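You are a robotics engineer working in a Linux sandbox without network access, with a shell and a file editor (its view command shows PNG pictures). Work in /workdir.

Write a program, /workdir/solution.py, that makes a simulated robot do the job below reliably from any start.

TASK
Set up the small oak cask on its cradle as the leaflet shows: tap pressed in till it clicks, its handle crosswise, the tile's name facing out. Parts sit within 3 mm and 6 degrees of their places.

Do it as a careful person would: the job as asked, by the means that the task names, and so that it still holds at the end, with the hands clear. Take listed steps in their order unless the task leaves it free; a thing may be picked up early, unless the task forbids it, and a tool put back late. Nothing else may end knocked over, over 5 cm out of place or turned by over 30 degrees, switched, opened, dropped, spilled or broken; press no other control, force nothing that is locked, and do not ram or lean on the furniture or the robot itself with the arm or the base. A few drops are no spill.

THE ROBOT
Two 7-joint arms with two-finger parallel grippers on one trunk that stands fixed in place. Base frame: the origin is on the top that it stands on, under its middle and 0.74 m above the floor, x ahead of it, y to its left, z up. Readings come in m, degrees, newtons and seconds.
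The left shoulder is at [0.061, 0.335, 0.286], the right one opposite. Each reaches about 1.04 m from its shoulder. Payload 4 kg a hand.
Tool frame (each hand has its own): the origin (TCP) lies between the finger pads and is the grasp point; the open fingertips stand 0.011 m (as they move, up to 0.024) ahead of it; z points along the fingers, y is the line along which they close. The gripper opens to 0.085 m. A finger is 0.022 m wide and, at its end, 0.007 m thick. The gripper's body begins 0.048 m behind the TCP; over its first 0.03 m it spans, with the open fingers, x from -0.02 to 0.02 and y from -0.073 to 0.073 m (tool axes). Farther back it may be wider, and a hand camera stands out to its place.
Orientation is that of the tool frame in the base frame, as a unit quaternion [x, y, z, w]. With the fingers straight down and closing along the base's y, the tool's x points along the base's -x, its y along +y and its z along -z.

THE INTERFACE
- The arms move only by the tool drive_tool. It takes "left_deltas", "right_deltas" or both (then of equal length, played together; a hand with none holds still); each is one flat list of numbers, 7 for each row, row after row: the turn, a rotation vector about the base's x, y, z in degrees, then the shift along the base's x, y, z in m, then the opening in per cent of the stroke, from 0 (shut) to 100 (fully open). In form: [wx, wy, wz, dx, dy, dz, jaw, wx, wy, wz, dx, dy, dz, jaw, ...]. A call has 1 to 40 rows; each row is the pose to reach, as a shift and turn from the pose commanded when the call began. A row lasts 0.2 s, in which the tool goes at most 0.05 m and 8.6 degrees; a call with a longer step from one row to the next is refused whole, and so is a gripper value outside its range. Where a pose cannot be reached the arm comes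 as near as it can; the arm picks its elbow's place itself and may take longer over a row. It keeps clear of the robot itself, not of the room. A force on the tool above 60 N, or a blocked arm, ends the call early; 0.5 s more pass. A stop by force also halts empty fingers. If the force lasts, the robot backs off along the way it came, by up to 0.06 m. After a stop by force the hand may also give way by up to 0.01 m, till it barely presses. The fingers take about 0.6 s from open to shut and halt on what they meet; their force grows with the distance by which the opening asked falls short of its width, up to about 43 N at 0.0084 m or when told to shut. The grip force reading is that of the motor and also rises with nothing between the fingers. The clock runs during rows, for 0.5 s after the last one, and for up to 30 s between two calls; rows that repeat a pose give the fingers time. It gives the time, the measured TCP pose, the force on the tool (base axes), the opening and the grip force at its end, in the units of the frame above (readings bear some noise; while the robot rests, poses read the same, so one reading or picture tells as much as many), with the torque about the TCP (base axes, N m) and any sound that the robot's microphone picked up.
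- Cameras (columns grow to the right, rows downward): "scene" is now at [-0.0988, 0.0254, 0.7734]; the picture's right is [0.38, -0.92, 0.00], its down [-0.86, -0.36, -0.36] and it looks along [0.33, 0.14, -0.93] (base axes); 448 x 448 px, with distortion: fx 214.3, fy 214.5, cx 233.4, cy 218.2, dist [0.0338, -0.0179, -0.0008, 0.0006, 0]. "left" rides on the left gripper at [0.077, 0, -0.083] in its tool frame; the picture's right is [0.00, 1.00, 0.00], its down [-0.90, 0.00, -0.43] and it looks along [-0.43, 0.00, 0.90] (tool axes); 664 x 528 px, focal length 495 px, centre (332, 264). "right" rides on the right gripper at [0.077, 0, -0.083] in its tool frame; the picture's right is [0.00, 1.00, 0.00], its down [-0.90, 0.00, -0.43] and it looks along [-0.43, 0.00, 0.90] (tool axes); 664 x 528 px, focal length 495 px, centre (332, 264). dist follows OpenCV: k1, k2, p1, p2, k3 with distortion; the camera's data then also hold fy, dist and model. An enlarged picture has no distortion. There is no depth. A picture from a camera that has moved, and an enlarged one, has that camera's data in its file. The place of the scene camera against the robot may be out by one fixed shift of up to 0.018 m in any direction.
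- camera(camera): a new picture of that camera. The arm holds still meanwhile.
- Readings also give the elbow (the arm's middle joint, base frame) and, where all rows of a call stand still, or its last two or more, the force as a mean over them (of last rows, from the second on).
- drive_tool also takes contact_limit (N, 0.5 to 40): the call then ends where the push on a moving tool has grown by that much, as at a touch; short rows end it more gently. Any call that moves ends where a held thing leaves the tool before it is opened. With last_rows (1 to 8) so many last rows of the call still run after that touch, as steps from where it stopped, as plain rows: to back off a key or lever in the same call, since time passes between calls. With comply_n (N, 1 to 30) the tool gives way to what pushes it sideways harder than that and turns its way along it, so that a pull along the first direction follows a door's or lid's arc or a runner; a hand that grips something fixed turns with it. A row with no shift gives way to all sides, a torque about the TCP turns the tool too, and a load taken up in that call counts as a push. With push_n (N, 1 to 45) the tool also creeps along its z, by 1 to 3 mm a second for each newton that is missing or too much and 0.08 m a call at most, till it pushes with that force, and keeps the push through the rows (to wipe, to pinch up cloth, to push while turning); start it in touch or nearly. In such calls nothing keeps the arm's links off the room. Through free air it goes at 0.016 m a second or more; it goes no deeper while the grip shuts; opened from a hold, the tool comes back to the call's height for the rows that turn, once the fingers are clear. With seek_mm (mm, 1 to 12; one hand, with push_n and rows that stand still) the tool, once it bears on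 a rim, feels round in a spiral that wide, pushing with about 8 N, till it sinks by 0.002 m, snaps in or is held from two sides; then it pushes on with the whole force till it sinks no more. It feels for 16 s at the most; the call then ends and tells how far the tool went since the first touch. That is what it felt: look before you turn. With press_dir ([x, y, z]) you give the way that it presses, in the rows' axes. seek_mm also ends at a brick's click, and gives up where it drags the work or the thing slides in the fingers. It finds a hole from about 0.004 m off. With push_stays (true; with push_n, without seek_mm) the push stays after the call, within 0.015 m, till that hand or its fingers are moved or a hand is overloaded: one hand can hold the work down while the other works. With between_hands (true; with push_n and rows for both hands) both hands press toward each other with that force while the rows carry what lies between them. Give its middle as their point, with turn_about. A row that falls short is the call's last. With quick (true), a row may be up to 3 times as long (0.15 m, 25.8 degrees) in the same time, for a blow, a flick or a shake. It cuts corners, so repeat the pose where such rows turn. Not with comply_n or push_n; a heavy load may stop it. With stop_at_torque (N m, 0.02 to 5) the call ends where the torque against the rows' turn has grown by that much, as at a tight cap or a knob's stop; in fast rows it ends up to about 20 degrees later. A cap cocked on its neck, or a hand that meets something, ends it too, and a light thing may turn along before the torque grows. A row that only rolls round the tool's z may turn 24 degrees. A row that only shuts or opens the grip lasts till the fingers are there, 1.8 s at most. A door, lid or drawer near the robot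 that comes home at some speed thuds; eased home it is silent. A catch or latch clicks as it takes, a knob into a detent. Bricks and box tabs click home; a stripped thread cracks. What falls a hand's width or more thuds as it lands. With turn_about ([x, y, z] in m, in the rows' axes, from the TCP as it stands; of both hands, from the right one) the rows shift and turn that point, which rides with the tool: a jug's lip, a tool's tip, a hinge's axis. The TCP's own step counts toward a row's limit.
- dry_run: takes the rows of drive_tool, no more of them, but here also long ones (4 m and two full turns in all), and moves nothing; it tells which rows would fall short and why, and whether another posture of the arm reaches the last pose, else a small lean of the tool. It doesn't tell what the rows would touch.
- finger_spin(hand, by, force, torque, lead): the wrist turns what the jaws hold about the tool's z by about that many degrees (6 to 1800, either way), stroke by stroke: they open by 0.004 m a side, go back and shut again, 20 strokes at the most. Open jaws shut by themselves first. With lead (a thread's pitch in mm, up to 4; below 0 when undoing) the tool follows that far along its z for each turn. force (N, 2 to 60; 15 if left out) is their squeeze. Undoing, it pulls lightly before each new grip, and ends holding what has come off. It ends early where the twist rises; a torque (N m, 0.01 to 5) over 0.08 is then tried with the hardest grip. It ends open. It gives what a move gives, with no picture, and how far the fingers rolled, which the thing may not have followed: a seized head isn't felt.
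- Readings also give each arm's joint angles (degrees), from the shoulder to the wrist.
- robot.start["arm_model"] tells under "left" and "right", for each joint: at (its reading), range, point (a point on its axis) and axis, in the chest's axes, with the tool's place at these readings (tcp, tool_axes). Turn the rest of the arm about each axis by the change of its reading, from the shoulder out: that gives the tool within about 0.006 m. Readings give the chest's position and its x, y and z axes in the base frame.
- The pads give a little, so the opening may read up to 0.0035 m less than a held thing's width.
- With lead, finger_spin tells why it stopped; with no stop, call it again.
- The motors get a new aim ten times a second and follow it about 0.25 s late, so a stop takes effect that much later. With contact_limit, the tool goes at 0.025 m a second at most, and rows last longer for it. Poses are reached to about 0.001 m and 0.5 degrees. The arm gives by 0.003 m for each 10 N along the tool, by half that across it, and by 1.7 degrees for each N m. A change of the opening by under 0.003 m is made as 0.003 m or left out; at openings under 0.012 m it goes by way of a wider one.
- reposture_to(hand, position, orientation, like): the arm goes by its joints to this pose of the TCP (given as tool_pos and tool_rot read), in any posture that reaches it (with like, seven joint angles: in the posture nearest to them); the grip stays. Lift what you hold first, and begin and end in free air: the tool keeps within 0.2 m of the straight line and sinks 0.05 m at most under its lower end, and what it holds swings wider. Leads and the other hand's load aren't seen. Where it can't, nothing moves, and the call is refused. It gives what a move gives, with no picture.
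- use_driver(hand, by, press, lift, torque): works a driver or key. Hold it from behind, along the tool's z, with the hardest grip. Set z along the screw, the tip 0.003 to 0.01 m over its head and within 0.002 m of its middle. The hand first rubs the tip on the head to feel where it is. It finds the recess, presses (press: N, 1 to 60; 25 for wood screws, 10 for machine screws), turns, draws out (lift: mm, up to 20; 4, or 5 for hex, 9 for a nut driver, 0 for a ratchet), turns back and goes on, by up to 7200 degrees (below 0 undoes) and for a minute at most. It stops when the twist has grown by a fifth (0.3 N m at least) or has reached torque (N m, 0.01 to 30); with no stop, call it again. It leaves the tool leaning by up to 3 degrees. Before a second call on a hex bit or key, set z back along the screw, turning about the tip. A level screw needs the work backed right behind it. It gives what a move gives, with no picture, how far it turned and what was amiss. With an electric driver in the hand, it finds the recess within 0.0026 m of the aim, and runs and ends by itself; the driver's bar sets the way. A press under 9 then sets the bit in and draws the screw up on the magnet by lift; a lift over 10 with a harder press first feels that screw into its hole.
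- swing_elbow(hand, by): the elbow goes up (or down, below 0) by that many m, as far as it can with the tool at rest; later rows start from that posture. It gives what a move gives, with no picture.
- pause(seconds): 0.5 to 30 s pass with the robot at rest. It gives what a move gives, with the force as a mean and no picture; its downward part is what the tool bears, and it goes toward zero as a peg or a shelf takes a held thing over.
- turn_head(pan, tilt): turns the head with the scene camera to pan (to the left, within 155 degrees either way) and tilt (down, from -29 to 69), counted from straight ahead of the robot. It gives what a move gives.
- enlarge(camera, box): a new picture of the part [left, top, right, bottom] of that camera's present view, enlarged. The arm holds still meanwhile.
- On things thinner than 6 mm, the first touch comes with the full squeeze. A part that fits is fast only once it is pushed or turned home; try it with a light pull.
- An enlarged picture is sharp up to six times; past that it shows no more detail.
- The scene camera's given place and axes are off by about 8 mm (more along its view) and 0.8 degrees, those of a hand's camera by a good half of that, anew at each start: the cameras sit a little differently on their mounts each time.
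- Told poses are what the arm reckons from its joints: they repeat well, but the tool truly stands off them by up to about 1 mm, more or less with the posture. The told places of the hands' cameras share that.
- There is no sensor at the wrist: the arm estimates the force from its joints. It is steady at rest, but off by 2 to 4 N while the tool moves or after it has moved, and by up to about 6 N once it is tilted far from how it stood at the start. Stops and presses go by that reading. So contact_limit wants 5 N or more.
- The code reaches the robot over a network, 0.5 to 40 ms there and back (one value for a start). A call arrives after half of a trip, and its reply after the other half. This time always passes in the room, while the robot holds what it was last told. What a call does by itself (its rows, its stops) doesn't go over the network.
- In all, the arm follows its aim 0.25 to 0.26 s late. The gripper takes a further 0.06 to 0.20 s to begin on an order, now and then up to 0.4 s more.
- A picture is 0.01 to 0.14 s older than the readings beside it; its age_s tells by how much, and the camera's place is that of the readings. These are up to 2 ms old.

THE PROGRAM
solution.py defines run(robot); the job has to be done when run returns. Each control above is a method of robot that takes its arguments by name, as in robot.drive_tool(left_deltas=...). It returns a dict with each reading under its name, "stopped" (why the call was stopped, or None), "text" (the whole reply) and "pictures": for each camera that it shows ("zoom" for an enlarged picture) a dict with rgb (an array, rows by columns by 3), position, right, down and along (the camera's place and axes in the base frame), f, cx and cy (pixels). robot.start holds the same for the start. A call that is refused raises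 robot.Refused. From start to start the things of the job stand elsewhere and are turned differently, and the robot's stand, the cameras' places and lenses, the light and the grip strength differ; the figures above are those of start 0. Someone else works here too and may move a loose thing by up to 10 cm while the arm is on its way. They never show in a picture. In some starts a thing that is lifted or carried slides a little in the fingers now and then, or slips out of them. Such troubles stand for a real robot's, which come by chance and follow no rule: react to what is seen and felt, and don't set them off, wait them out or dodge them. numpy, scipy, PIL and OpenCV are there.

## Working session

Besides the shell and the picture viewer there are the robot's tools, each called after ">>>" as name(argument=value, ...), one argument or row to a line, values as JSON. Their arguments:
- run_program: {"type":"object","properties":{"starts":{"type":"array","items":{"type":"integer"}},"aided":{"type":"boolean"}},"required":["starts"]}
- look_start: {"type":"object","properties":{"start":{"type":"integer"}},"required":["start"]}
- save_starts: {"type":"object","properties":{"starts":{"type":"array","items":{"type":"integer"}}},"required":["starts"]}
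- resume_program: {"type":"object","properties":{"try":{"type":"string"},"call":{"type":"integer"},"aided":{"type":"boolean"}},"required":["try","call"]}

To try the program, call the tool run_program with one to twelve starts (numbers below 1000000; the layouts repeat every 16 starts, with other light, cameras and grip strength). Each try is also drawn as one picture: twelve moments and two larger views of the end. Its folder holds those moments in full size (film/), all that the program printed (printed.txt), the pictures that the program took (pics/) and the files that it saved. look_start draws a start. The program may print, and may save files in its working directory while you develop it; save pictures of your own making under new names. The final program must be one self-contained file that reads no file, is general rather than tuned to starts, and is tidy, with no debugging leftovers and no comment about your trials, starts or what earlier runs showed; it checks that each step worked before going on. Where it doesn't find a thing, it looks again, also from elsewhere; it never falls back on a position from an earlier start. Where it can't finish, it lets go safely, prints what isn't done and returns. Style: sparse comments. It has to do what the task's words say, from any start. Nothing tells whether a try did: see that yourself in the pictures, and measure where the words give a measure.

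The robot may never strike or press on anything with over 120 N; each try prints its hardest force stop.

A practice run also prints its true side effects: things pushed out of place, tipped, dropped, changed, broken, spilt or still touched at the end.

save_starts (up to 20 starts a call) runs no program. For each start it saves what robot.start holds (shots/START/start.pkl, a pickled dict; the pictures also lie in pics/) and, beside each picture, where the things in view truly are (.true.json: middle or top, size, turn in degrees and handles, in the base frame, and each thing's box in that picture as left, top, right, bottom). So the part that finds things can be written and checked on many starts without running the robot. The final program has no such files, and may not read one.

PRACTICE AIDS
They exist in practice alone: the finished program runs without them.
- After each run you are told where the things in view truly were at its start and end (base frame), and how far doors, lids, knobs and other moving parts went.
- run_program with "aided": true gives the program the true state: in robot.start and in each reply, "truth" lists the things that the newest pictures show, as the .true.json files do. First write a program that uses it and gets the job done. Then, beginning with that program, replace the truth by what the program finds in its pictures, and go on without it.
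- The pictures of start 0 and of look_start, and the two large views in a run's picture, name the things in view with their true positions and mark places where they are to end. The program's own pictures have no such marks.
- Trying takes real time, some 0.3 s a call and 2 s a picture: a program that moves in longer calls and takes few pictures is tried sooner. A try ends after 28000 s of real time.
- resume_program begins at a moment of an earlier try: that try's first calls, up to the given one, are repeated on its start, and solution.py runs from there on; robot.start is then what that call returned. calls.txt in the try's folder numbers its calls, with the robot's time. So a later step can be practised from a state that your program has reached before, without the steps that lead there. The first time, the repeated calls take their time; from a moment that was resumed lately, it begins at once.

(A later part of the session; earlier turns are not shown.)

```bash
cd /workdir && wc -l src/*.py dev/hook.py dev/e11.py && cat src/00_geom.py src/10_shape.py src/20_parts.py
```

```text
  106 src/00_geom.py
  107 src/10_shape.py
  120 src/20_parts.py
  198 src/30_fit.py
   68 src/35_find.py
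   75 src/40_arm.py
  131 src/45_hand.py
  143 src/50_bench.py
  255 src/60_job.py
  116 src/65_cask.py
   89 dev/hook.py
   11 dev/e11.py
 1419 total
"""Sets up the table cask: tile, cup, cask, tap, handle, bung and vent peg, in the leaflet's order."""
from dataclasses import dataclass
from functools import cached_property
from operator import itemgetter

import cv2
import numpy as np
from scipy.spatial import cKDTree
from scipy.spatial.transform import Rotation

MM = 0.001
EX, EY, EZ = np.eye(3)


class Trouble(Exception):
    """A step that could not be finished."""


class Missing(Trouble):
    def __init__(self, part):
        super().__init__(f'the {part.name} is not where it was expected')
        self.part = part


# ---------------------------------------------------------------- poses

def unit(v):
    v = np.asarray(v, float)
    return v / np.linalg.norm(v, axis=-1, keepdims=True)


def pose(R=None, p=(0, 0, 0)):
    T = np.eye(4)
    T[:3, :3] = np.eye(3) if R is None else R
    T[:3, 3] = p
    return T


def shift(*p):
    return pose(None, np.ravel(p))


def turn(axis, degrees):
    return pose(Rotation.from_rotvec(unit(axis) * degrees, degrees=True).as_matrix())


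def twist(v):
    return pose(Rotation.from_rotvec(v[3:]).as_matrix(), v[:3])


def untwist(T):
    return np.r_[T[:3, 3], Rotation.from_matrix(T[:3, :3]).as_rotvec()]


def inv(T):
    return pose(T[:3, :3].T, -T[:3, :3].T @ T[:3, 3])


def adjoint(T):
    R = T[:3, :3]
    return np.block([[R, np.cross(T[:3, 3], R.T).T], [0 * R, R]])


def carry(T, P):
    return np.asarray(P, float) @ T[:3, :3].T + T[:3, 3]


def frame(z, x, p=(0, 0, 0)):
    z = unit(z)
    x = unit(x - z * np.dot(x, z))
    return pose(np.column_stack([x, np.cross(z, x), z]), p)


def flat(x, y, yaw=0.0, z=0.0):
    return shift(x, y, z) @ turn(EZ, yaw)


def yaw_of(T):
    return np.degrees(np.arctan2(T[1, 0], T[0, 0]))


def angle(a, b):
    return np.degrees(np.arccos(np.clip(unit(a) @ unit(b), -1, 1)))


def apart(A, B):
    """Distance (m) and angle (degrees) between two poses."""
    v = untwist(inv(A) @ B)
    return np.linalg.norm(v[:3]), np.degrees(np.linalg.norm(v[3:]))


def between(A, B, t):
    w = Rotation.from_matrix(B[:3, :3] @ A[:3, :3].T).as_rotvec()
    return pose(Rotation.from_rotvec(w * t).as_matrix() @ A[:3, :3], A[:3, 3] + t * (B[:3, 3] - A[:3, 3]))


def interpolate(way, step, swing):
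    """Poses along way, at most step (m) and swing (degrees) apart, and closer at either end."""
    marks = np.r_[0, np.cumsum([max(d / step, a / swing, 1e-6) for d, a in map(apart, way, way[1:])])]
    speed = np.ones(int(np.ceil(marks[-1])) + 2 * (marks[-1] > 1))
    speed[[0, -1]] = 0.5
    rows = []
    for s in np.interp(np.cumsum(speed) / speed.sum() * marks[-1], marks, range(len(way))):
        i = min(int(s), len(way) - 2)
        rows.append(between(way[i], way[i + 1], s - i))
    return rows


# ---------------------------------------------------------------- shapes (sizes in mm)

class Shape:
    """A part's edges and volume, in its own frame."""

    def __init__(self, spacing):
        self.spacing = spacing
        self.curves, self.cones, self.solids, self.hollows = [], [], [], []

    def count(self, length):
        return max(2, int(length / self.spacing))

    def path(self, *corners, closed=False):
        corners = np.array(corners + corners[:1] * closed, float)
        for a, b in zip(corners, corners[1:]):
            n = self.count(np.linalg.norm(b - a))
            P = a + np.linspace(0, 1, 2 * n + 1)[1::2, None] * (b - a)
            self.curves.append((P * MM, np.tile(unit(b - a), (n, 1))))

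    def arc(self, at, radius, height, first=0, last=360):
        n = self.count(radius * np.radians(last - first))
        a = np.radians(np.linspace(first, last, 2 * n + 1)[1::2])
        P = np.c_[radius * np.cos(a), radius * np.sin(a), np.full(n, height)]
        self.curves.append((carry(at, P * MM), np.c_[-np.sin(a), np.cos(a), 0 * a] @ at[:3, :3].T))

    def prism(self, outline, low, high, at=np.eye(4), hollow=False, edges='lhs'):
        """A convex outline (anticlockwise) drawn out along z; edges at its low and high end and its sides."""
        xy = np.array(outline, float)
        normal = unit(np.roll(xy, -1, 0) - xy) @ [[0, -1], [1, 0]]
        reach = (normal * xy).sum(1)

        def depth(P):
            Q = carry(inv(at), P) / MM
            return np.minimum((reach - Q[:, :2] @ normal.T).min(1), np.minimum(Q[:, 2] - low, high - Q[:, 2]))

        (self.hollows if hollow else self.solids).append(depth)
        ends = [carry(at, np.c_[xy, np.full(len(xy), z)] * MM) / MM for z in (low, high)]
        for key, end in zip('lh', ends):
            if key in edges:
                self.path(*end, closed=True)
        if 's' in edges:
            for a, b in zip(*ends):
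                self.path(a, b)

    def box(self, x, y, z, **how):
        self.prism([(x[0], y[0]), (x[1], y[0]), (x[1], y[1]), (x[0], y[1])], *z, **how)

    def lathe(self, profile, rings=(), at=np.eye(4), hollow=False):
        """A profile of (radius, height) turned about z; rings are the corners that show as circles."""
        r, z = np.array(profile, float).T

        def depth(P):
            Q = carry(inv(at), P) / MM
            side = np.interp(Q[:, 2], z, r) - np.hypot(Q[:, 0], Q[:, 1])
            return np.minimum(side, np.minimum(Q[:, 2] - z[0], z[-1] - Q[:, 2]))

        (self.hollows if hollow else self.solids).append(depth)
        for i in rings:
            self.arc(at, r[i], z[i])
        for i in range(len(r) - 1):
            if not hollow and z[i + 1] - z[i] > 1.5:
                n = self.count(z[i + 1] - z[i])
                self.cones.append((at, r[i] * MM, z[i] * MM, r[i + 1] * MM, z[i + 1] * MM, n))

    def depth(self, P):
        """How many mm each point lies inside the part; below 0 outside."""
        d = np.max([f(P) for f in self.solids], axis=0)
        for f in self.hollows:
            d = np.minimum(d, -f(P))
        return d

    def edges(self, eye):
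        """Points and directions of the creases, and of the outline as it is seen from eye."""
        curves = list(self.curves)
        for at, r0, z0, r1, z1, n in self.cones:
            e = carry(inv(at), eye)
            cosine = (r0 + (r1 - r0) / (z1 - z0) * (e[2] - z0)) / max(np.hypot(e[0], e[1]), 1e-6)
            if abs(cosine) < 0.97:
                for a in np.arctan2(e[1], e[0]) + np.arccos(cosine) * np.array([1, -1]):
                    A, B = carry(at, [[r * np.cos(a), r * np.sin(a), z] for r, z in ((r0, z0), (r1, z1))])
                    curves.append((A + np.linspace(0, 1, 2 * n + 1)[1::2, None] * (B - A), np.tile(unit(B - A), (n, 1))))
        return np.vstack([c[0] for c in curves]), np.vstack([c[1] for c in curves])

    def finish(self):
        P = np.vstack([self.edges(eye)[0] for eye in (EX + 0.1 * EY, EY + 0.1 * EZ, EZ + 0.1 * EX)])
        self.low, self.high = P.min(0) - 0.004, P.max(0) + 0.004
        return self

    def hides(self, eye, P):
        """Which points the part hides from eye."""
        ray = unit(eye - P)
        with np.errstate(divide='ignore', invalid='ignore'):
            bounds = (np.array([self.low, self.high])[:, None] - P) / ray
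        near = np.maximum(np.nanmax(bounds.min(0), axis=1), 0.0008)
        far = np.minimum(np.nanmin(bounds.max(0), axis=1), np.linalg.norm(eye - P, axis=1))
        hidden = far > near
        if hidden.any():
            t = near[hidden, None] + (far - near)[hidden, None] * np.linspace(0, 1, 32) ** 2
            Q = P[hidden, None] + t[..., None] * ray[hidden, None]
            hidden[hidden] = (self.depth(Q.reshape(-1, 3)).reshape(t.shape) > 0.15).any(1)
        return hidden


ALONG_X = frame(EX, EY)
ALONG_Y = frame(EY, EZ)


# ---------------------------------------------------------------- the parts, as the leaflet draws them

def cradle_shape():
    """Origin: the bench under the seated cask's middle; x to the slot, y to the ring."""
    s = Shape(5)
    s.box((-60.5, 101.5), (-94, 159.8), (0, 10.8))
    s.box((78.1, 97.9), (-35.8, 35.8), (10.8, 24), edges='hs')
    s.box((-5.3, 5.3), (-36, 36), (10.8, 40.5), edges='h')
    saddle = shift(0, 0, 0.1185) @ ALONG_Y
    s.lathe([(60, -60), (60, 60)], at=saddle, hollow=True)
    for near, far in ((36, 50), (-50, -36)):
        s.box((-56, 56), (near, far), (10.8, 83), edges='s')
        for side in (1, -1):
            s.path((48 * side, near, 83), (56 * side, near, 83), (56 * side, far, 83), (48 * side, far, 83))
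        for y in (near, far):
            s.arc(saddle, 60, y, 128, 232)
    s.spacing = 3
    s.box((83.2, 92.8), (-29, 29), (10.8, 24.01), hollow=True, edges='h')
    for radius in (24.4, 28.2):
        s.arc(shift(0, 0.1163, 0), radius, 15.5)
    return s.finish()


def belly(y):
    return 62 - 10.1 * (y / 80) ** 2


def cask_shape():
    """Origin: its middle; y to the tap hole, z to the bung hole."""
    s = Shape(5)
    s.lathe([(belly(y), y) for y in np.linspace(-80, 80, 11)], (0, 10), ALONG_Y)
    for y in (22, 32, 62, 75, -22, -32, -62, -75):
        s.arc(ALONG_Y, belly(y) + 0.3, y)
    s.lathe([(44.8, 65.7), (44.8, 80), (44.8, 120)], (0, 1), ALONG_Y, True)
    s.lathe([(44.8, -120), (44.8, -80), (44.8, -65.7)], (1, 2), ALONG_Y, True)
    s.spacing = 1.5
    s.arc(np.eye(4), 11, 61.6)
    s.arc(shift(0, 0, -0.0265) @ ALONG_Y, 7.4, 65.7)
    return s.finish()


def holder_shape(length):
    s = Shape(5)
    s.box((-length / 2, length / 2), (-35, 35), (0, 24))
    return s.finish()


def tile_shape():
    """Origin: the middle of its foot; the name faces -y."""
    s = Shape(2)
    s.box((-28.1, 28.1), (-4.1, 4.1), (0, 40))
    return s.finish()


def cup_shape():
    s = Shape(3)
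    s.lathe([(22.4, 0), (28, 30)], (0, 1))
    s.lathe([(19.5, 5.5), (24.4, 30.01)], (0, 1), hollow=True)
    return s.finish()


def tap_shape():
    """Origin: the middle of its block; x to the tip, z to the handle's hole."""
    s = Shape(2)
    s.box((-12, 12.5), (-11.8, 11.8), (-12, 11.4))
    s.lathe([(10.2, 12.5), (9.1, 42.3), (10.9, 46.7), (10.9, 50.8), (7.3, 50.81), (7.3, 64.7), (5.6, 68.9)], (3, 6), ALONG_X)
    s.lathe([(5, -28), (5, -12)], (0,))
    s.spacing = 1.2
    s.arc(np.eye(4), 5.5, 11.4)
    return s.finish()


def handle_shape():
    """Origin: its foot; the bar runs along y."""
    s = Shape(2)
    half = [(8, 22), (19, 30), (19, 40), (15, 44)]
    s.prism(half + [(-y, z) for y, z in half[::-1]], -5, 5, ALONG_X)
    s.lathe([(3.5, 0), (5.2, 4), (5.2, 22)], (0,))
    return s.finish()


def bung_shape():
    s = Shape(2)
    s.lathe([(8, 0), (10.7, 5), (10.7, 16), (13.6, 23.3), (13.6, 34)], (0, 3, 4))
    s.spacing = 1.2
    s.arc(np.eye(4), 4.4, 34)
    return s.finish()


def peg_shape():
    s = Shape(1.2)
    s.lathe([(2, 0), (3.8, 3), (3.8, 19.6), (6.35, 24), (6.35, 36), (4, 39)], (0, 5))
    return s.finish()


def fingertip(width):
    """How far the fingertips stand ahead of the TCP at this opening (both in m)."""
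    def rise(w):
        return np.sqrt(0.057 ** 2 - (w / 2 - 0.005) ** 2)

    return 0.0111 + 0.0116 * (rise(width) - rise(0.085)) / (rise(0) - rise(0.085))


def fingers(width):
    s = Shape(1.5)
    tip = fingertip(width) / MM
    for side in (1, -1):
        pad, seam, back = side * (width / MM / 2 + np.array([0.05, 1.55, 6.65]))
        s.path((11, seam, tip - 4.7), (11, seam, tip - 37.5), (11, back, tip - 37.5), (11, back, tip - 4.7))
        s.path((9.55, pad, tip - 1.4), (9.55, back, tip - 1.4))
        if width > 0.03:
            s.path((6.3, pad, tip), (-6.3, pad, tip))
            s.path((-11, pad, tip - 4.7), (-11, pad, tip - 30))
        s.box((-11, 11), sorted((pad, back)), (tip - 37.5, tip - 3), edges='')
        s.box((-8, 8), sorted((pad, back)), (tip - 37.5, tip), edges='')
        s.box((-7, 7), sorted((pad + 3 * side, pad + 16 * side)), (tip - 70, tip - 13), edges='')
    s.low, s.high = np.array([-0.012, -0.065, -0.06]), np.array([0.012, 0.065, 0.026])
    return s
```

```bash
cd /workdir && cat src/30_fit.py src/35_find.py
```

```text
# ---------------------------------------------------------------- fitting shapes to pictures

CAMERA = frame([-np.sin(np.radians(25.5)), 0, np.cos(np.radians(25.5))], EY, [0.077, 0, -0.083])


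class Body:
    """Something with a pose to be found: T is the estimate, drawn toward prior by sigma (mm, degrees).

    All three count in the frame of its parent: another body, a hand, or None for the base.
    """

    def __init__(self, shape, T, sigma=(1,) * 6, parent=None):
        self.shape = shape
        self.expect(parent, T, sigma)

    def expect(self, parent, T, sigma):
        self.parent, self.T, self.prior = parent, T, T
        self.sigma = np.r_[np.array(sigma[:3]) * MM, np.radians(sigma[3:])]

    @property
    def place(self):
        return self.parent.place @ self.T if self.parent else self.T

    @property
    def chain(self):
        return [*self.parent.chain, self] if isinstance(self.parent, Body) else [self]


class View:
    """One picture with its camera; mount is the camera's error on its mount, slack the arm's at this pose."""

    def __init__(self, picture, hand):
        self.rgb = np.ascontiguousarray(picture['rgb'][..., :3])
        self.soft = cv2.GaussianBlur(self.rgb.astype(np.float32), (0, 0), 0.7)
        self.f, self.centre = picture['f'], np.array([picture['cx'], picture['cy']]) - 0.5
        axes = np.column_stack([picture[k] for k in ('right', 'down', 'along')])
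        self.told = pose(Rotation.from_matrix(axes).as_matrix(), picture['position'])
        self.hand, self.mount = hand, hand.mount
        self.slack = Body(None, np.eye(4), (0.6, 0.6, 0.6, 0.12, 0.12, 0.12))
        self.fingers = Body(fingers(hand.width), np.eye(4), parent=hand)

    @property
    def tool(self):
        return self.told @ self.slack.T @ inv(CAMERA)

    @property
    def camera(self):
        return self.told @ self.slack.T @ self.mount.T

    def seen(self, body):
        """The body's pose in the camera's frame."""
        if body.parent is self.hand:
            return inv(self.camera) @ self.tool @ body.T
        return inv(self.camera) @ body.place

    def pixels(self, Q):
        return self.f * Q[..., :2] / np.maximum(Q[..., 2:], 1e-3) + self.centre

    def project(self, P):
        return self.pixels(carry(inv(self.camera), P))

    def inside(self, uv, border=3):
        return ((uv > border) & (uv < np.array(self.rgb.shape[1::-1]) - 1 - border)).all(-1)

    def outline(self, body, others=(), whole=False):
        """The body's visible edge points: in its frame, in the picture, and their normals there."""
        M = self.seen(body)
        P, D = body.shape.edges(inv(M)[:3, 3])
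        Q = carry(M, P)
        keep = (whole | self.inside(self.pixels(Q))) & (Q[:, 2] > 0.03)
        for other in {body} if whole and body.parent is not self.hand else {body, self.fingers, *others}:
            back = inv(self.seen(other))
            keep[keep] = ~other.shape.hides(back[:3, 3], carry(back, Q[keep]))
        P, Q, D = P[keep], Q[keep], D[keep] @ M[:3, :3].T
        uv = self.pixels(Q)
        along = self.pixels(Q + 1e-4 * D) - uv
        keep = np.linalg.norm(along, axis=1) > 0.2e-4 * self.f / Q[:, 2]
        return P[keep], uv[keep], unit(along[keep]) @ [[0, 1], [-1, 0]]

    def profiles(self, uv, normal, steps):
        """Colours across each edge point."""
        grid = uv[:, None] + steps[:, None] * normal[:, None]
        side = 1.3 * normal[:, None, ::-1] * [1, -1]
        maps = [(grid + k * side).astype(np.float32) for k in (-1, 0, 1)]
        return sum(cv2.remap(self.soft, m, None, cv2.INTER_LINEAR, borderMode=cv2.BORDER_REPLICATE) for m in maps) / 3

    @cached_property
    def warmth(self):
        """How much redder than the bench each pixel is."""
        ratio = np.log((self.soft[..., 0] + 4) / (self.soft[..., 2] + 4))
        pale = ratio[(ratio > -0.15) & (ratio < 0.55) & (self.soft[..., 1] > 0.5 * np.median(self.soft[..., 1]))]
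        return cv2.blur(ratio - (np.median(pale) if pale.size else 0.25), (3, 3))

    @cached_property
    def ridges(self):
        """For eight directions, how clear an edge passes near each pixel."""
        gx, gy = (cv2.Sobel(np.sqrt(self.soft), cv2.CV_32F, *d, scale=1 / 8) for d in ((1, 0), (0, 1)))
        a, b = (gx * gx - gy * gy).sum(2), 2 * (gx * gy).sum(2)
        size = np.hypot(a, b) + 1e-9
        clear = size / (size + 0.2 ** 2)
        turns = np.arange(8) * np.pi / 4
        maps = [(clear * np.maximum((a * np.cos(t) + b * np.sin(t)) / size, 0) ** 2).astype(np.float32) for t in turns]
        return np.array([cv2.GaussianBlur(cv2.dilate(m, np.ones((5, 5))), (0, 0), 1.5) for m in maps])

    def sample(self, image, uv, *layer):
        u, v = np.moveaxis(np.clip(np.rint(uv).astype(int), 0, np.array(self.rgb.shape[1::-1]) - 1), -1, 0)
        return image[(*layer, v, u)]

    def rate(self, body, shifts, points=80):
        """How well the body's edges would agree for each of these shifts (camera axes)."""
        M = self.seen(body)
        P, _, normal = self.outline(body, whole=True)
        if len(P) < 12:
            return np.zeros(len(shifts))
        some = np.linspace(0, len(P) - 1, min(points, len(P))).astype(int)
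        layer = np.rint(np.arctan2(normal[some, 1], normal[some, 0]) * 8 / np.pi).astype(int) % 8
        uv = self.pixels(carry(M, P[some]) + shifts[:, None])
        return np.where(self.inside(uv), self.sample(self.ridges, uv, layer), 0.25).mean(1)

    def edges_near(self, uv, normal, reach):
        """For each point, the offset of the likeliest edge within reach (pixels) and how clear it is, 0 to 1."""
        steps = np.arange(-2 * int(reach) - 3, 2 * int(reach) + 4) / 2
        colour = self.profiles(uv, normal, steps)
        slope = np.linalg.norm(colour[:, 2:] - colour[:, :-2], axis=2)
        before, here, after = slope[:, :-2], slope[:, 1:-1], slope[:, 2:]
        score = np.sqrt(here) * ((here >= before) & (here > after)) * np.exp(-(steps[2:-2] / reach) ** 2)
        at = np.arange(len(uv)), score.argmax(1)
        bend = np.minimum(before[at] - 2 * here[at] + after[at], -1e-6)
        offset = steps[2:-2][at[1]] + np.clip(0.25 * (before[at] - after[at]) / bend, -0.25, 0.25)
        return offset, np.clip((here[at] - 4) / 12, 0, 1) * (score[at] > 0)


def crowded(uv, normal):
    """Points with another edge of the model close beside them."""
    pairs = cKDTree(uv).query_pairs(5.0, output_type='ndarray')
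    i, j = pairs.T
    across = np.abs(((uv[j] - uv[i]) * normal[i]).sum(1))
    close = (across > 1.0) & (across < 3.5) & (np.abs((normal[i] * normal[j]).sum(1)) > 0.9)
    return np.isin(np.arange(len(uv)), pairs[close])


def match(view, body, others, reach):
    P, uv, normal = view.outline(body, others)
    if len(P) < 6:
        return None
    offset, clear = view.edges_near(uv, normal, reach)
    weight = clear * np.where(crowded(uv, normal), 0.15, 1)
    return P, uv + offset[:, None] * normal, normal, weight * min(1, 120 / max(weight.sum(), 1))


def linearise(view, body, P, target, normal):
    """Errors of matched points in pixels, and their slopes for a motion of the body and of the camera."""
    M = view.seen(body)
    Q = carry(M, P)
    error = ((target - view.pixels(Q)) * normal).sum(1)
    g = view.f / Q[:, 2:] * np.c_[normal, -(normal * Q[:, :2]).sum(1) / Q[:, 2]]
    own = g @ M[:3, :3]
    return error, np.c_[own, np.cross(P, own)], -np.c_[g, np.cross(Q, g)]


def fit(pairs, free, others=(), reaches=(8, 5, 3, 2)):
    """Moves the free bodies (parts, mounts, slacks) till the edges agree for each pair of view and body."""
    column = {body: slice(6 * i, 6 * i + 6) for i, body in enumerate(free)}
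    size = 6 * len(column)
    for reach in reaches:
        found = [(view, body, match(view, body, others, reach)) for view, body in pairs]
        for scale in (0.6 * reach, 0.35 * reach, 0.25 * reach):
            H, b = np.zeros((size, size)), np.zeros(size)
            for body, c in column.items():
                root = np.kron(np.eye(2), body.T[:3, :3]) / body.sigma[:, None]
                H[c, c] += root.T @ root
                b[c] += root.T @ root @ untwist(inv(body.T) @ body.prior)
            for view, body, matched in found:
                if matched is None:
                    continue
                error, by_body, by_camera = linearise(view, body, *matched[:3])
                weight = matched[3] / (1 + (error / scale) ** 2) ** 2
                J = np.zeros((len(error), size))
                slopes = {link: by_body @ adjoint(inv(body.place) @ link.place) for link in body.chain}
                slopes.update({view.mount: by_camera, view.slack: by_camera * (body.parent is not view.hand)})
                for what in slopes.keys() & column.keys():
                    J[:, column[what]] = slopes[what]
                H += J.T @ (J * weight[:, None])
                b += J.T @ (weight * error)
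            step = np.linalg.solve(H, b)
            for body, c in column.items():
                body.T = body.T @ twist(step[c])


def agreement(view, body, others=()):
    """The share of the body's visible edge points that lie on an edge of the picture."""
    _, uv, normal = view.outline(body, others)
    if len(uv) < 12:
        return 0.0
    offset, clear = view.edges_near(uv, normal, 3)
    return float(np.mean((np.abs(offset) < 1.3) & (clear > 0.1)))


# ---------------------------------------------------------------- finding things

def grid(*axes):
    return np.stack(np.meshgrid(*axes, indexing='ij'), -1).reshape(-1, len(axes))


def seat_camera(view):
    """Finds the camera's place on its mount from the fingers in the picture."""
    steps = np.arange(-14, 14.1, 0.8) * MM
    shifts = grid(steps, steps, steps)
    view.mount.T = shift(-shifts[view.rate(view.fingers, shifts, 60).argmax()])
    fit([(view, view.fingers)], [view.mount], reaches=(4, 3, 2))


def lock_on(view, body, others):
    """Fits one body from where it is expected, else from the best start nearby; gives its agreement."""
    def settle(T, reaches):
        body.T = T
        fit([(view, body)], [body], others, reaches)
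        return agreement(view, body, others), body.T

    expected = body.T
    best = settle(expected, (8, 5, 3))
    if best[0] < 0.8:
        steps = np.arange(-0.012, 0.012, 0.003 * max(view.seen(body)[2, 3], 0.1))
        shifts, guesses = grid(steps, steps, [0]), []
        for tilt in (0, -7, 7, -14, 14) if body.parent is view.hand else (0,):
            body.T = turn(EY, tilt) @ expected
            rating = view.rate(body, shifts)
            guesses.append((rating.max(), body.T @ shift(shifts[rating.argmax()] @ view.seen(body)[:3, :3])))
        for _, T in sorted(guesses, key=itemgetter(0))[-2:]:
            score, T = settle(T, (5, 3, 3))
            if score > best[0] + 0.12:
                best = score, T
    body.T = best[1]
    return best[0]


def search(view, part, rests, centre, radius, others=()):
    """Looks for a part in one of its rest poses within radius of centre; gives its agreement and pose."""
    steps = np.arange(-radius, radius, 0.005 * view.camera[2, 3] + 0.0005)
    spots = grid(centre[0] + steps, centre[1] + steps, [0])
    middle = (part.shape.low + part.shape.high) / 2
    uv = view.project(spots + carry(rests[0], middle) * EZ)
    tinted = cv2.blur(((view.warmth > part.warmth[0]) & (view.warmth < part.warmth[1])).astype(np.float32), (15, 15))
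    spots = spots[view.inside(uv) & (view.sample(tinted, uv) > 0.2)]
    trial, guesses = Body(part.shape, np.eye(4)), []
    cells = np.floor((spots[:, :2] - centre[:2]) / 0.2 + 0.5)
    for cell in np.unique(cells, axis=0):
        near = spots[(cells == cell).all(1)]
        mean = near.mean(0)
        for rest in rests:
            trial.T = shift(mean - carry(rest, middle) * [1, 1, 0]) @ rest
            rating = view.rate(trial, (near - mean) @ view.camera[:3, :3], 60)
            guesses.append((rating.max(), shift(near[rating.argmax()] - mean) @ trial.T))
    results = []
    for _, T in sorted(guesses, key=itemgetter(0))[-8:]:
        trial.expect(None, T, (5, 5, 2, 1, 1, 5))
        fit([(view, trial)], [trial], others, (8, 5, 3))
        shown = len(view.outline(trial, others)[0]) / max(len(view.outline(trial, whole=True)[0]), 1)
        results.append((agreement(view, trial, others) * min(1, shown / 0.8), trial.T))
    return max(results, key=itemgetter(0), default=(0.0, None))


def turned(rest, step, span=360, middle=0):
    return [turn(EZ, middle + yaw) @ rest for yaw in np.arange(-span / 2, span / 2, step)]
```

```bash
cd /workdir && cat src/40_arm.py src/45_hand.py src/50_bench.py
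```

```text
# ---------------------------------------------------------------- arms

def hover(side, lean=0.0, at=(0, 0, 0)):
    """A downward tool pose with the camera toward azimuth side; lean tips the wrist toward the camera's side."""
    return shift(at) @ turn(EZ, side) @ turn(EY, lean) @ turn(EX, 180)


def gaze(target, distance, side, slant=0.0):
    """The tool pose whose camera looks at target from azimuth side, slant degrees off the vertical."""
    T = hover(side, slant - 25.5)
    camera = T @ CAMERA
    return shift(target - distance * camera[:3, 2] - camera[:3, 3]) @ T


def back(T, distance):
    return T @ shift(0, 0, -distance)


def above(T, height):
    return shift(0, 0, height) @ T


def euler(order, angles):
    return Rotation.from_euler(order, angles).as_matrix()


class Arm:
    """An arm's joint angles in closed form, good to a few degrees."""
    SWIVELS = np.radians(np.arange(-90, 91, 10))

    def __init__(self, start, name):
        model = start['arm_model'][name]
        points = np.array(model['point']) @ start['chest axes'] + start['chest position']
        self.shoulder = np.r_[points[0, :2], points[1, 2]]
        self.upper, self.fore = np.linalg.norm(points[[3, 5]] - points[[1, 3]], axis=1)
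        self.reach = np.linalg.norm(np.subtract(model['tcp'], model['point'][5]))
        self.low, self.high = np.array(model['range']).T
        up = np.sign(model['axis'][0][2])
        self.signs = np.array([up, 1, -up, 1, -up, 1, -up])

    def postures(self, T):
        """Joint angles for each swivel of the elbow and either wrist flip, and the degrees left to the nearest limit."""
        wrist = back(T, self.reach)[:3, 3] - self.shoulder
        span = np.clip(np.linalg.norm(wrist), 0.12, self.upper + self.fore - 1e-4)
        line = unit(wrist)
        along = (span ** 2 + self.upper ** 2 - self.fore ** 2) / (2 * span)
        up = unit(EZ - line * line[2])
        round_ = np.outer(np.cos(self.SWIVELS), up) + np.outer(np.sin(self.SWIVELS), np.cross(line, up))
        elbow = along * line + np.sqrt(self.upper ** 2 - along ** 2) * round_
        q = np.zeros((len(elbow), 7))
        q[:, 0], q[:, 1] = np.arctan2(elbow[:, 1], elbow[:, 0]), np.arccos(elbow[:, 2] / self.upper)
        behind = elbow[:, :2] @ wrist[:2] < 0
        q[behind, 0] += np.pi
        q[behind, 1] *= -1
        fore = np.einsum('nji,nj->ni', euler('ZY', q[:, :2]), unit(span * line - elbow))
        q[:, 2], q[:, 3] = np.arctan2(fore[:, 1], fore[:, 0]), np.arccos(fore[:, 2])
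        rest = (euler('ZY', q[:, :2]) @ euler('ZY', q[:, 2:4])).transpose(0, 2, 1) @ T[:3, :3] @ np.diag([-1, -1, 1])
        q[:, 4], q[:, 5] = np.arctan2(rest[:, 1, 2], rest[:, 0, 2]), np.arccos(np.clip(rest[:, 2, 2], -1, 1))
        q[:, 6] = np.arctan2(rest[:, 2, 1], -rest[:, 2, 0])
        flipped = q * [1, 1, 1, 1, 1, -1, 1] + np.pi * np.array([0, 0, 0, 0, 1, 0, 1])
        q = (np.degrees(np.vstack([q, flipped])) * self.signs + 180) % 360 - 180
        margin = np.minimum(q - self.low, self.high - q)
        margin[:, 3] = np.minimum(2 * margin[:, 3], q[:, 3] - 15)
        return q, margin.min(1)

    def follow(self, path):
        """The best posture to begin a chain of poses with, and its worth: below -50 where it cannot be followed."""
        q, margin = map(np.array, zip(*(self.postures(T) for T in path)))
        torn = (np.abs(np.diff(q, axis=0)) > 170).any((0, 2))
        least = margin.min(0) - 3
        worth = np.minimum(least, 15) - 100 * (torn | (least < 0))
        worth -= np.tile(np.abs(np.degrees(self.SWIVELS)), 2) / 4 + 0.02 * np.abs(q[0, :, 4])
        return q[0, worth.argmax()], worth.max()


def hull(width):
    """Points on a gripper's outside (tool frame), and how many times each one's distance from a thing counts."""
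    def block(x, y, z):
        axes = [np.linspace(a, b, int(abs(b - a) / 11) + 2) for a, b in (x, y, z)]
        P = grid(*axes)
        return P[sum(np.isin(P[:, i], axes[i][[0, -1]]) for i in range(3)) > 0]

    def barrel(radius, z):
        a, h = grid(np.arange(24) * np.pi / 12, np.arange(*z, 15)).T
        return np.c_[radius * np.cos(a), radius * np.sin(a), h]

    half, tip = width / MM / 2, fingertip(width) / MM
    pads = np.vstack([block((-9, 9), (s * half, s * (half + 6.6)), (tip - 37, tip - 1.5)) for s in (1, -1)])
    contour = np.array([(half + 10, tip - 20), (half + 31, tip - 47), (61 + 0.28 * half, -60), (61 + 0.16 * half, -85)])
    y, z = (np.interp(np.linspace(0, 3, 13), range(4), values) for values in contour.T)
    links = [np.c_[np.full(13, x), s * y, z] for x in (-9, 9) for s in (1, -1)]
    body = np.vstack([*links, block((-20, 20), (-13 - half, 13 + half), (-78, tip - 52)),
                      block((-60, -30), (-20, 20), (-110, -70)), block((55, 95), (-22, 22), (-102, -60)),
                      block((30, 76), (-45, 45), (-170, -130)), barrel(40, (-150, -70)), barrel(48, (-370, -150))])
    return np.vstack([pads, body]) * MM, np.r_[np.full(len(pads), 3), np.ones(len(body))]


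class Hand:
    """One arm with its gripper and camera."""
    CRUISE = 0.29

    def __init__(self, robot, name, readings):
        self.robot, self.name, self.readings = robot, name, readings
        self.arm = Arm(robot.start, name)
        self.mount = Body(None, np.eye(4), (4, 4, 4, 0.5, 0.5, 0.5))
        self.bias = np.eye(4)
        self.lag, self.tare = np.zeros(3), np.zeros(3)
        self.jaw = 100

    def call(self, control, **arguments):
        reply = getattr(self.robot, control)(**arguments)
        self.readings.update(reply)
        self.readings['sounds'] += [line for line in reply['text'].splitlines() if line.startswith('heard')]
        return reply

    def read(self, key):
        return np.array(self.readings[f'{self.name}_{key}'], float)

    @property
    def told(self):
        return pose(Rotation.from_quat(self.read('tool_rot')).as_matrix(), self.read('tool_pos'))

    @property
    def place(self):
        """The tool's told pose, corrected by the last picture."""
        return self.told @ self.bias

    @property
    def width(self):
        return float(self.read('grip_width'))

    @property
    def load(self):
        return self.read('ft_force') - self.tare

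    def zero(self):
        self.tare = self.read('ft_force')

    def deltas(self, rows, begin):
        turns = [Rotation.from_matrix(T[:3, :3] @ begin[:3, :3].T).as_rotvec(degrees=True) for T in rows]
        return [float(v) for w, T in zip(turns, rows) for v in (*w, *(T[:3, 3] - begin[:3, 3]), self.jaw)]

    def drive(self, rows, begin, **how):
        return self.call('drive_tool', **{f'{self.name}_deltas': self.deltas(rows, begin)}, **how)

    def reach(self, *way, step=0.035, swing=7.0, opening=None, **how):
        """Drives the tool straight from pose to pose; tells whether it got there."""
        if opening is not None:
            self.jaw = float(np.clip(opening / 0.085 * 100, 0, 100))
        begin = shift(self.lag) @ self.place
        rows = interpolate([begin, *way], step, swing)
        rows.append(rows[-1])
        self.lag = np.zeros(3)
        for i in range(0, len(rows), 40):
            if self.drive(rows[i:i + 40], begin, **how)['stopped']:
                return False
            begin = rows[i:i + 40][-1]
        distance, degrees = apart(self.place, begin)
        if distance < 0.002:
            self.lag = (begin - self.place)[:3, 3] / 2
        return distance < 0.008 and degrees < 4

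    def move(self, *way, **how):
        if not self.reach(*way, **how):
            raise Trouble(f'the {self.name} hand was stopped on its way')

    def open(self, opening):
        self.jaw = float(np.clip(opening / 0.085 * 100, 0, 100))
        self.drive([np.eye(4)] * 3, np.eye(4))

    def rise(self):
        """Goes up to cruising height, drawing in where the arm is stretched."""
        if self.place[2, 3] < self.CRUISE - 0.02:
            top = above(self.place, self.CRUISE - self.place[2, 3])
            wrist = back(top, self.arm.reach)[:3, 3] - self.arm.shoulder
            excess = max(0, np.linalg.norm(wrist) - 0.66)
            self.reach(between(self.place, top, 0.3), shift(-1.2 * excess * unit(wrist * [1, 1, 0])) @ top)

    def travel(self, path):
        """Goes over everything to the first pose of path, in a posture that can follow the rest."""
        over = above(path[0], max(0, self.CRUISE - path[0][2, 3]))
        posture, _ = self.arm.follow([over, *path])
        self.rise()
        self.bias, self.lag = np.eye(4), np.zeros(3)
        try:
            self.call('reposture_to', hand=self.name, position=over[:3, 3].tolist(), like=posture.tolist(),
                      orientation=Rotation.from_matrix(over[:3, :3]).as_quat().tolist())
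        except self.robot.Refused:
            self.move(over)
        if apart(self.place, path[0])[0] > 0.003:
            self.move(path[0])

    def look(self):
        return View(self.call('camera', camera=self.name)['pictures'][self.name], self)


def bear(loads):
    """Shifts the hands' aims together, so that each comes nearer to bearing its load (N, base axes)."""
    rows = {}
    for hand, load in loads.items():
        offset = np.clip((hand.load - load) * 0.5, -9, 9) * MM
        rows[f'{hand.name}_deltas'] = hand.deltas([shift(t * offset) for t in (0.3, 0.7, 1, 1)], np.eye(4))
        hand.lag = np.zeros(3)
    next(iter(loads)).call('drive_tool', **rows)


# ---------------------------------------------------------------- what is on the bench

STANDING = (3, 3, 0.05, 0.05, 0.05, 2)
SEATED = (0.7, 0.7, 0.4, 1.5, 1.5, 1.5)
LOOSE = (1.5, 1.5, 2, 3, 3, 3)
HELD = (0.5, 0.3, 0.5, 1, 1.5, 1)
BLUE, BROWN, PALE = (-2, -0.35), (0.12, 1.2), (-0.7, 0.6)
UPRIGHT = np.eye(4)
UNSEEN = shift(0, 0, -1)


class Part(Body):
    """A thing of the job: it lies on the bench in one of its rest poses, sits in a seat of its parent, or is held."""

    def __init__(self, name, shape, warmth, rests=(UPRIGHT,), parent=None, seat=UNSEEN):
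        super().__init__(shape, seat, SEATED if parent else STANDING, parent)
        self.name, self.warmth, self.rests = name, warmth, rests

    def sit(self, parent, seat, sigma):
        now = inv(parent.place) @ self.place
        self.expect(parent, seat, sigma)
        self.T = now

    def stand(self, T):
        """Takes T, put square on the bench, as its pose."""
        rest = min(self.rests, key=lambda rest: apart(pose(rest[:3, :3]), pose(T[:3, :3]))[1])
        self.expect(None, flat(T[0, 3], T[1, 3], yaw_of(T @ inv(rest))) @ rest, STANDING)


def fixtures(start):
    """The camera pole's foot and the arms' columns."""
    s = Shape(20)
    s.lathe([(47, 0), (47, 30), (38, 31), (38, 80)])
    s.box((-100, 75), (-30, 30), (78, 96), at=turn(EZ, start.get('head pan, tilt', [0])[0]))
    s.lathe([(30, 96), (22, 400)], at=shift(-0.02, 0, 0))
    for y in (0.33, -0.33):
        s.lathe([(48, 0), (48, 200), (62, 230), (62, 340)], at=shift(0.06, y, 0))
    return Body(s.finish(), np.eye(4))


class Bench:
    """The hands, the parts, and what the cameras have shown of them."""

    def __init__(self, robot):
        self.readings = dict(robot.start, sounds=[])
        self.left, self.right = Hand(robot, 'left', self.readings), Hand(robot, 'right', self.readings)
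        self.fixtures = fixtures(robot.start)
        self.cradle = Part('cradle', cradle_shape(), BROWN, turned(UPRIGHT, 5, 90))
        self.cask = Part('cask', cask_shape(), BROWN, turned(shift(0, 0, 0.074), 8, 176))
        self.cup = Part('cup', cup_shape(), (0.55, 2))
        self.tile_holder = Part('tile holder', holder_shape(150), BLUE, turned(UPRIGHT, 6, 180, 90))
        self.tap_holder = Part('tap holder', holder_shape(210), BLUE, turned(UPRIGHT, 5, 180, 90))
        self.tile = Part('tile', tile_shape(), PALE, parent=self.tile_holder, seat=shift(-0.03, 0, 0.014))
        self.peg = Part('vent peg', peg_shape(), BROWN, parent=self.tile_holder, seat=shift(0.045, 0, 0.013))
        self.tap = Part('tap', tap_shape(), PALE, parent=self.tap_holder,
                        seat=flat(-0.0345, 0, 180, 0.0365) @ turn(EY, 2))
        self.handle = Part('handle', handle_shape(), BROWN, parent=self.tap_holder, seat=shift(0.02, 0, 0.01))
        self.bung = Part('bung', bung_shape(), PALE, parent=self.tap_holder, seat=shift(0.075, 0, 0.014))
        self.parts = [self.cradle, self.cask, self.cup, self.tile_holder, self.tap_holder,
                      self.tile, self.tap, self.handle, self.bung, self.peg]

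    def clearance(self, points, without=(), weights=1):
        """The least distance of these points from the bench and what is on it, up to 0.03 m."""
        room = np.minimum(points[:, 2], 0.03)
        for body in (self.fixtures, *self.parts):
            local = carry(inv(body.place), points)
            near = ((local > body.shape.low - 0.03) & (local < body.shape.high + 0.03)).all(1)
            if body not in without and near.any():
                room[near] = np.minimum(room[near], -body.shape.depth(local[near]) * MM)
        return (room * weights).min()

    def room_for(self, tool, width, without=()):
        points, weights = hull(width)
        return self.clearance(carry(tool, points), without, weights)

    def in_sight(self, tool, point, without=()):
        eye = (tool @ CAMERA)[:3, 3]
        return not any(part.shape.hides(*carry(inv(part.place), [eye]), carry(inv(part.place), [point]))[0]
                       for part in self.parts if part not in without)

    def study(self, view, *wanted):
        """Fits these parts, and what they sit on, to a picture; gives each one's agreement with it."""
        parts = list(dict.fromkeys(link for part in wanted for link in part.chain))
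        shown = []
        for part in parts:
            before = part.T
            if part is part.chain[0]:
                part.prior = before
            if lock_on(view, part, self.parts) > 0.45:
                shown.append(part)
            else:
                part.T = before
        fit([(view, part) for part in shown], [*parts, view.slack], self.parts, (3, 2, 2))
        view.hand.bias = inv(view.hand.told) @ view.tool
        return {part: agreement(view, part, self.parts) for part in parts}

    def see(self, hand, *wanted):
        """Takes a picture in which all of these parts have to show about where they are expected."""
        scores = self.study(hand.look(), *wanted)
        for part in wanted:
            if scores[part] < 0.45:
                raise Missing(part)

    def discover(self, view, part, centre, radius):
        score, T = search(view, part, part.rests, centre, radius)
        if score > 0.68:
            part.stand(T)
        return score > 0.68

    def survey(self, hand, wanted, viewpoints):
        """Finds each wanted part about the middle of its area, and with the same pictures the camera's mount."""
        views, missing = [], dict(wanted)
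        for viewpoint in viewpoints:
            hand.travel([gaze(*viewpoint)])
            views.append(hand.look())
            if len(views) == 1:
                seat_camera(views[0])
            missing = {part: area for part, area in missing.items() if not self.discover(views[-1], part, *area)}
            if not missing and len(views) > 2:
                break
        else:
            raise Trouble(f'found no {" or ".join(part.name for part in missing)}')
        pairs = [(view, part) for view in views for part in wanted]
        fit(pairs, [*wanted, *(view.slack for view in views)], self.parts, (8, 5))
        pairs = [pair for pair in pairs if agreement(*pair, self.parts) > 0.5] + [(view, view.fingers) for view in views]
        fit(pairs, [hand.mount, *wanted, *(view.slack for view in views)], self.parts, (4, 3, 2, 2))

    def viewpoints(self, hand, target, distance, sides, slants):
        """Those poses looking at target that the arm can take in free air."""
        poses = [gaze(target, distance, side, slant) for slant in slants for side in sides]
        return [T for T in poses if hand.arm.follow([T])[1] > -5 and self.room_for(T, 0.085) > 0.025]

    def find_again(self, hand, part):
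        """Looks from several sides for a part that is not where it was."""
        last = part.place[:3, 3] * [1, 1, 0]
        for viewpoint in self.viewpoints(hand, last, 0.42, (0, 70, -70), (0, 20)):
            hand.travel([viewpoint])
            view = hand.look()
            if self.study(view, part)[part] > 0.7 or self.discover(view, part, last, 0.16):
                return self.study(view, part)
        raise Trouble(f'lost the {part.name}')
```

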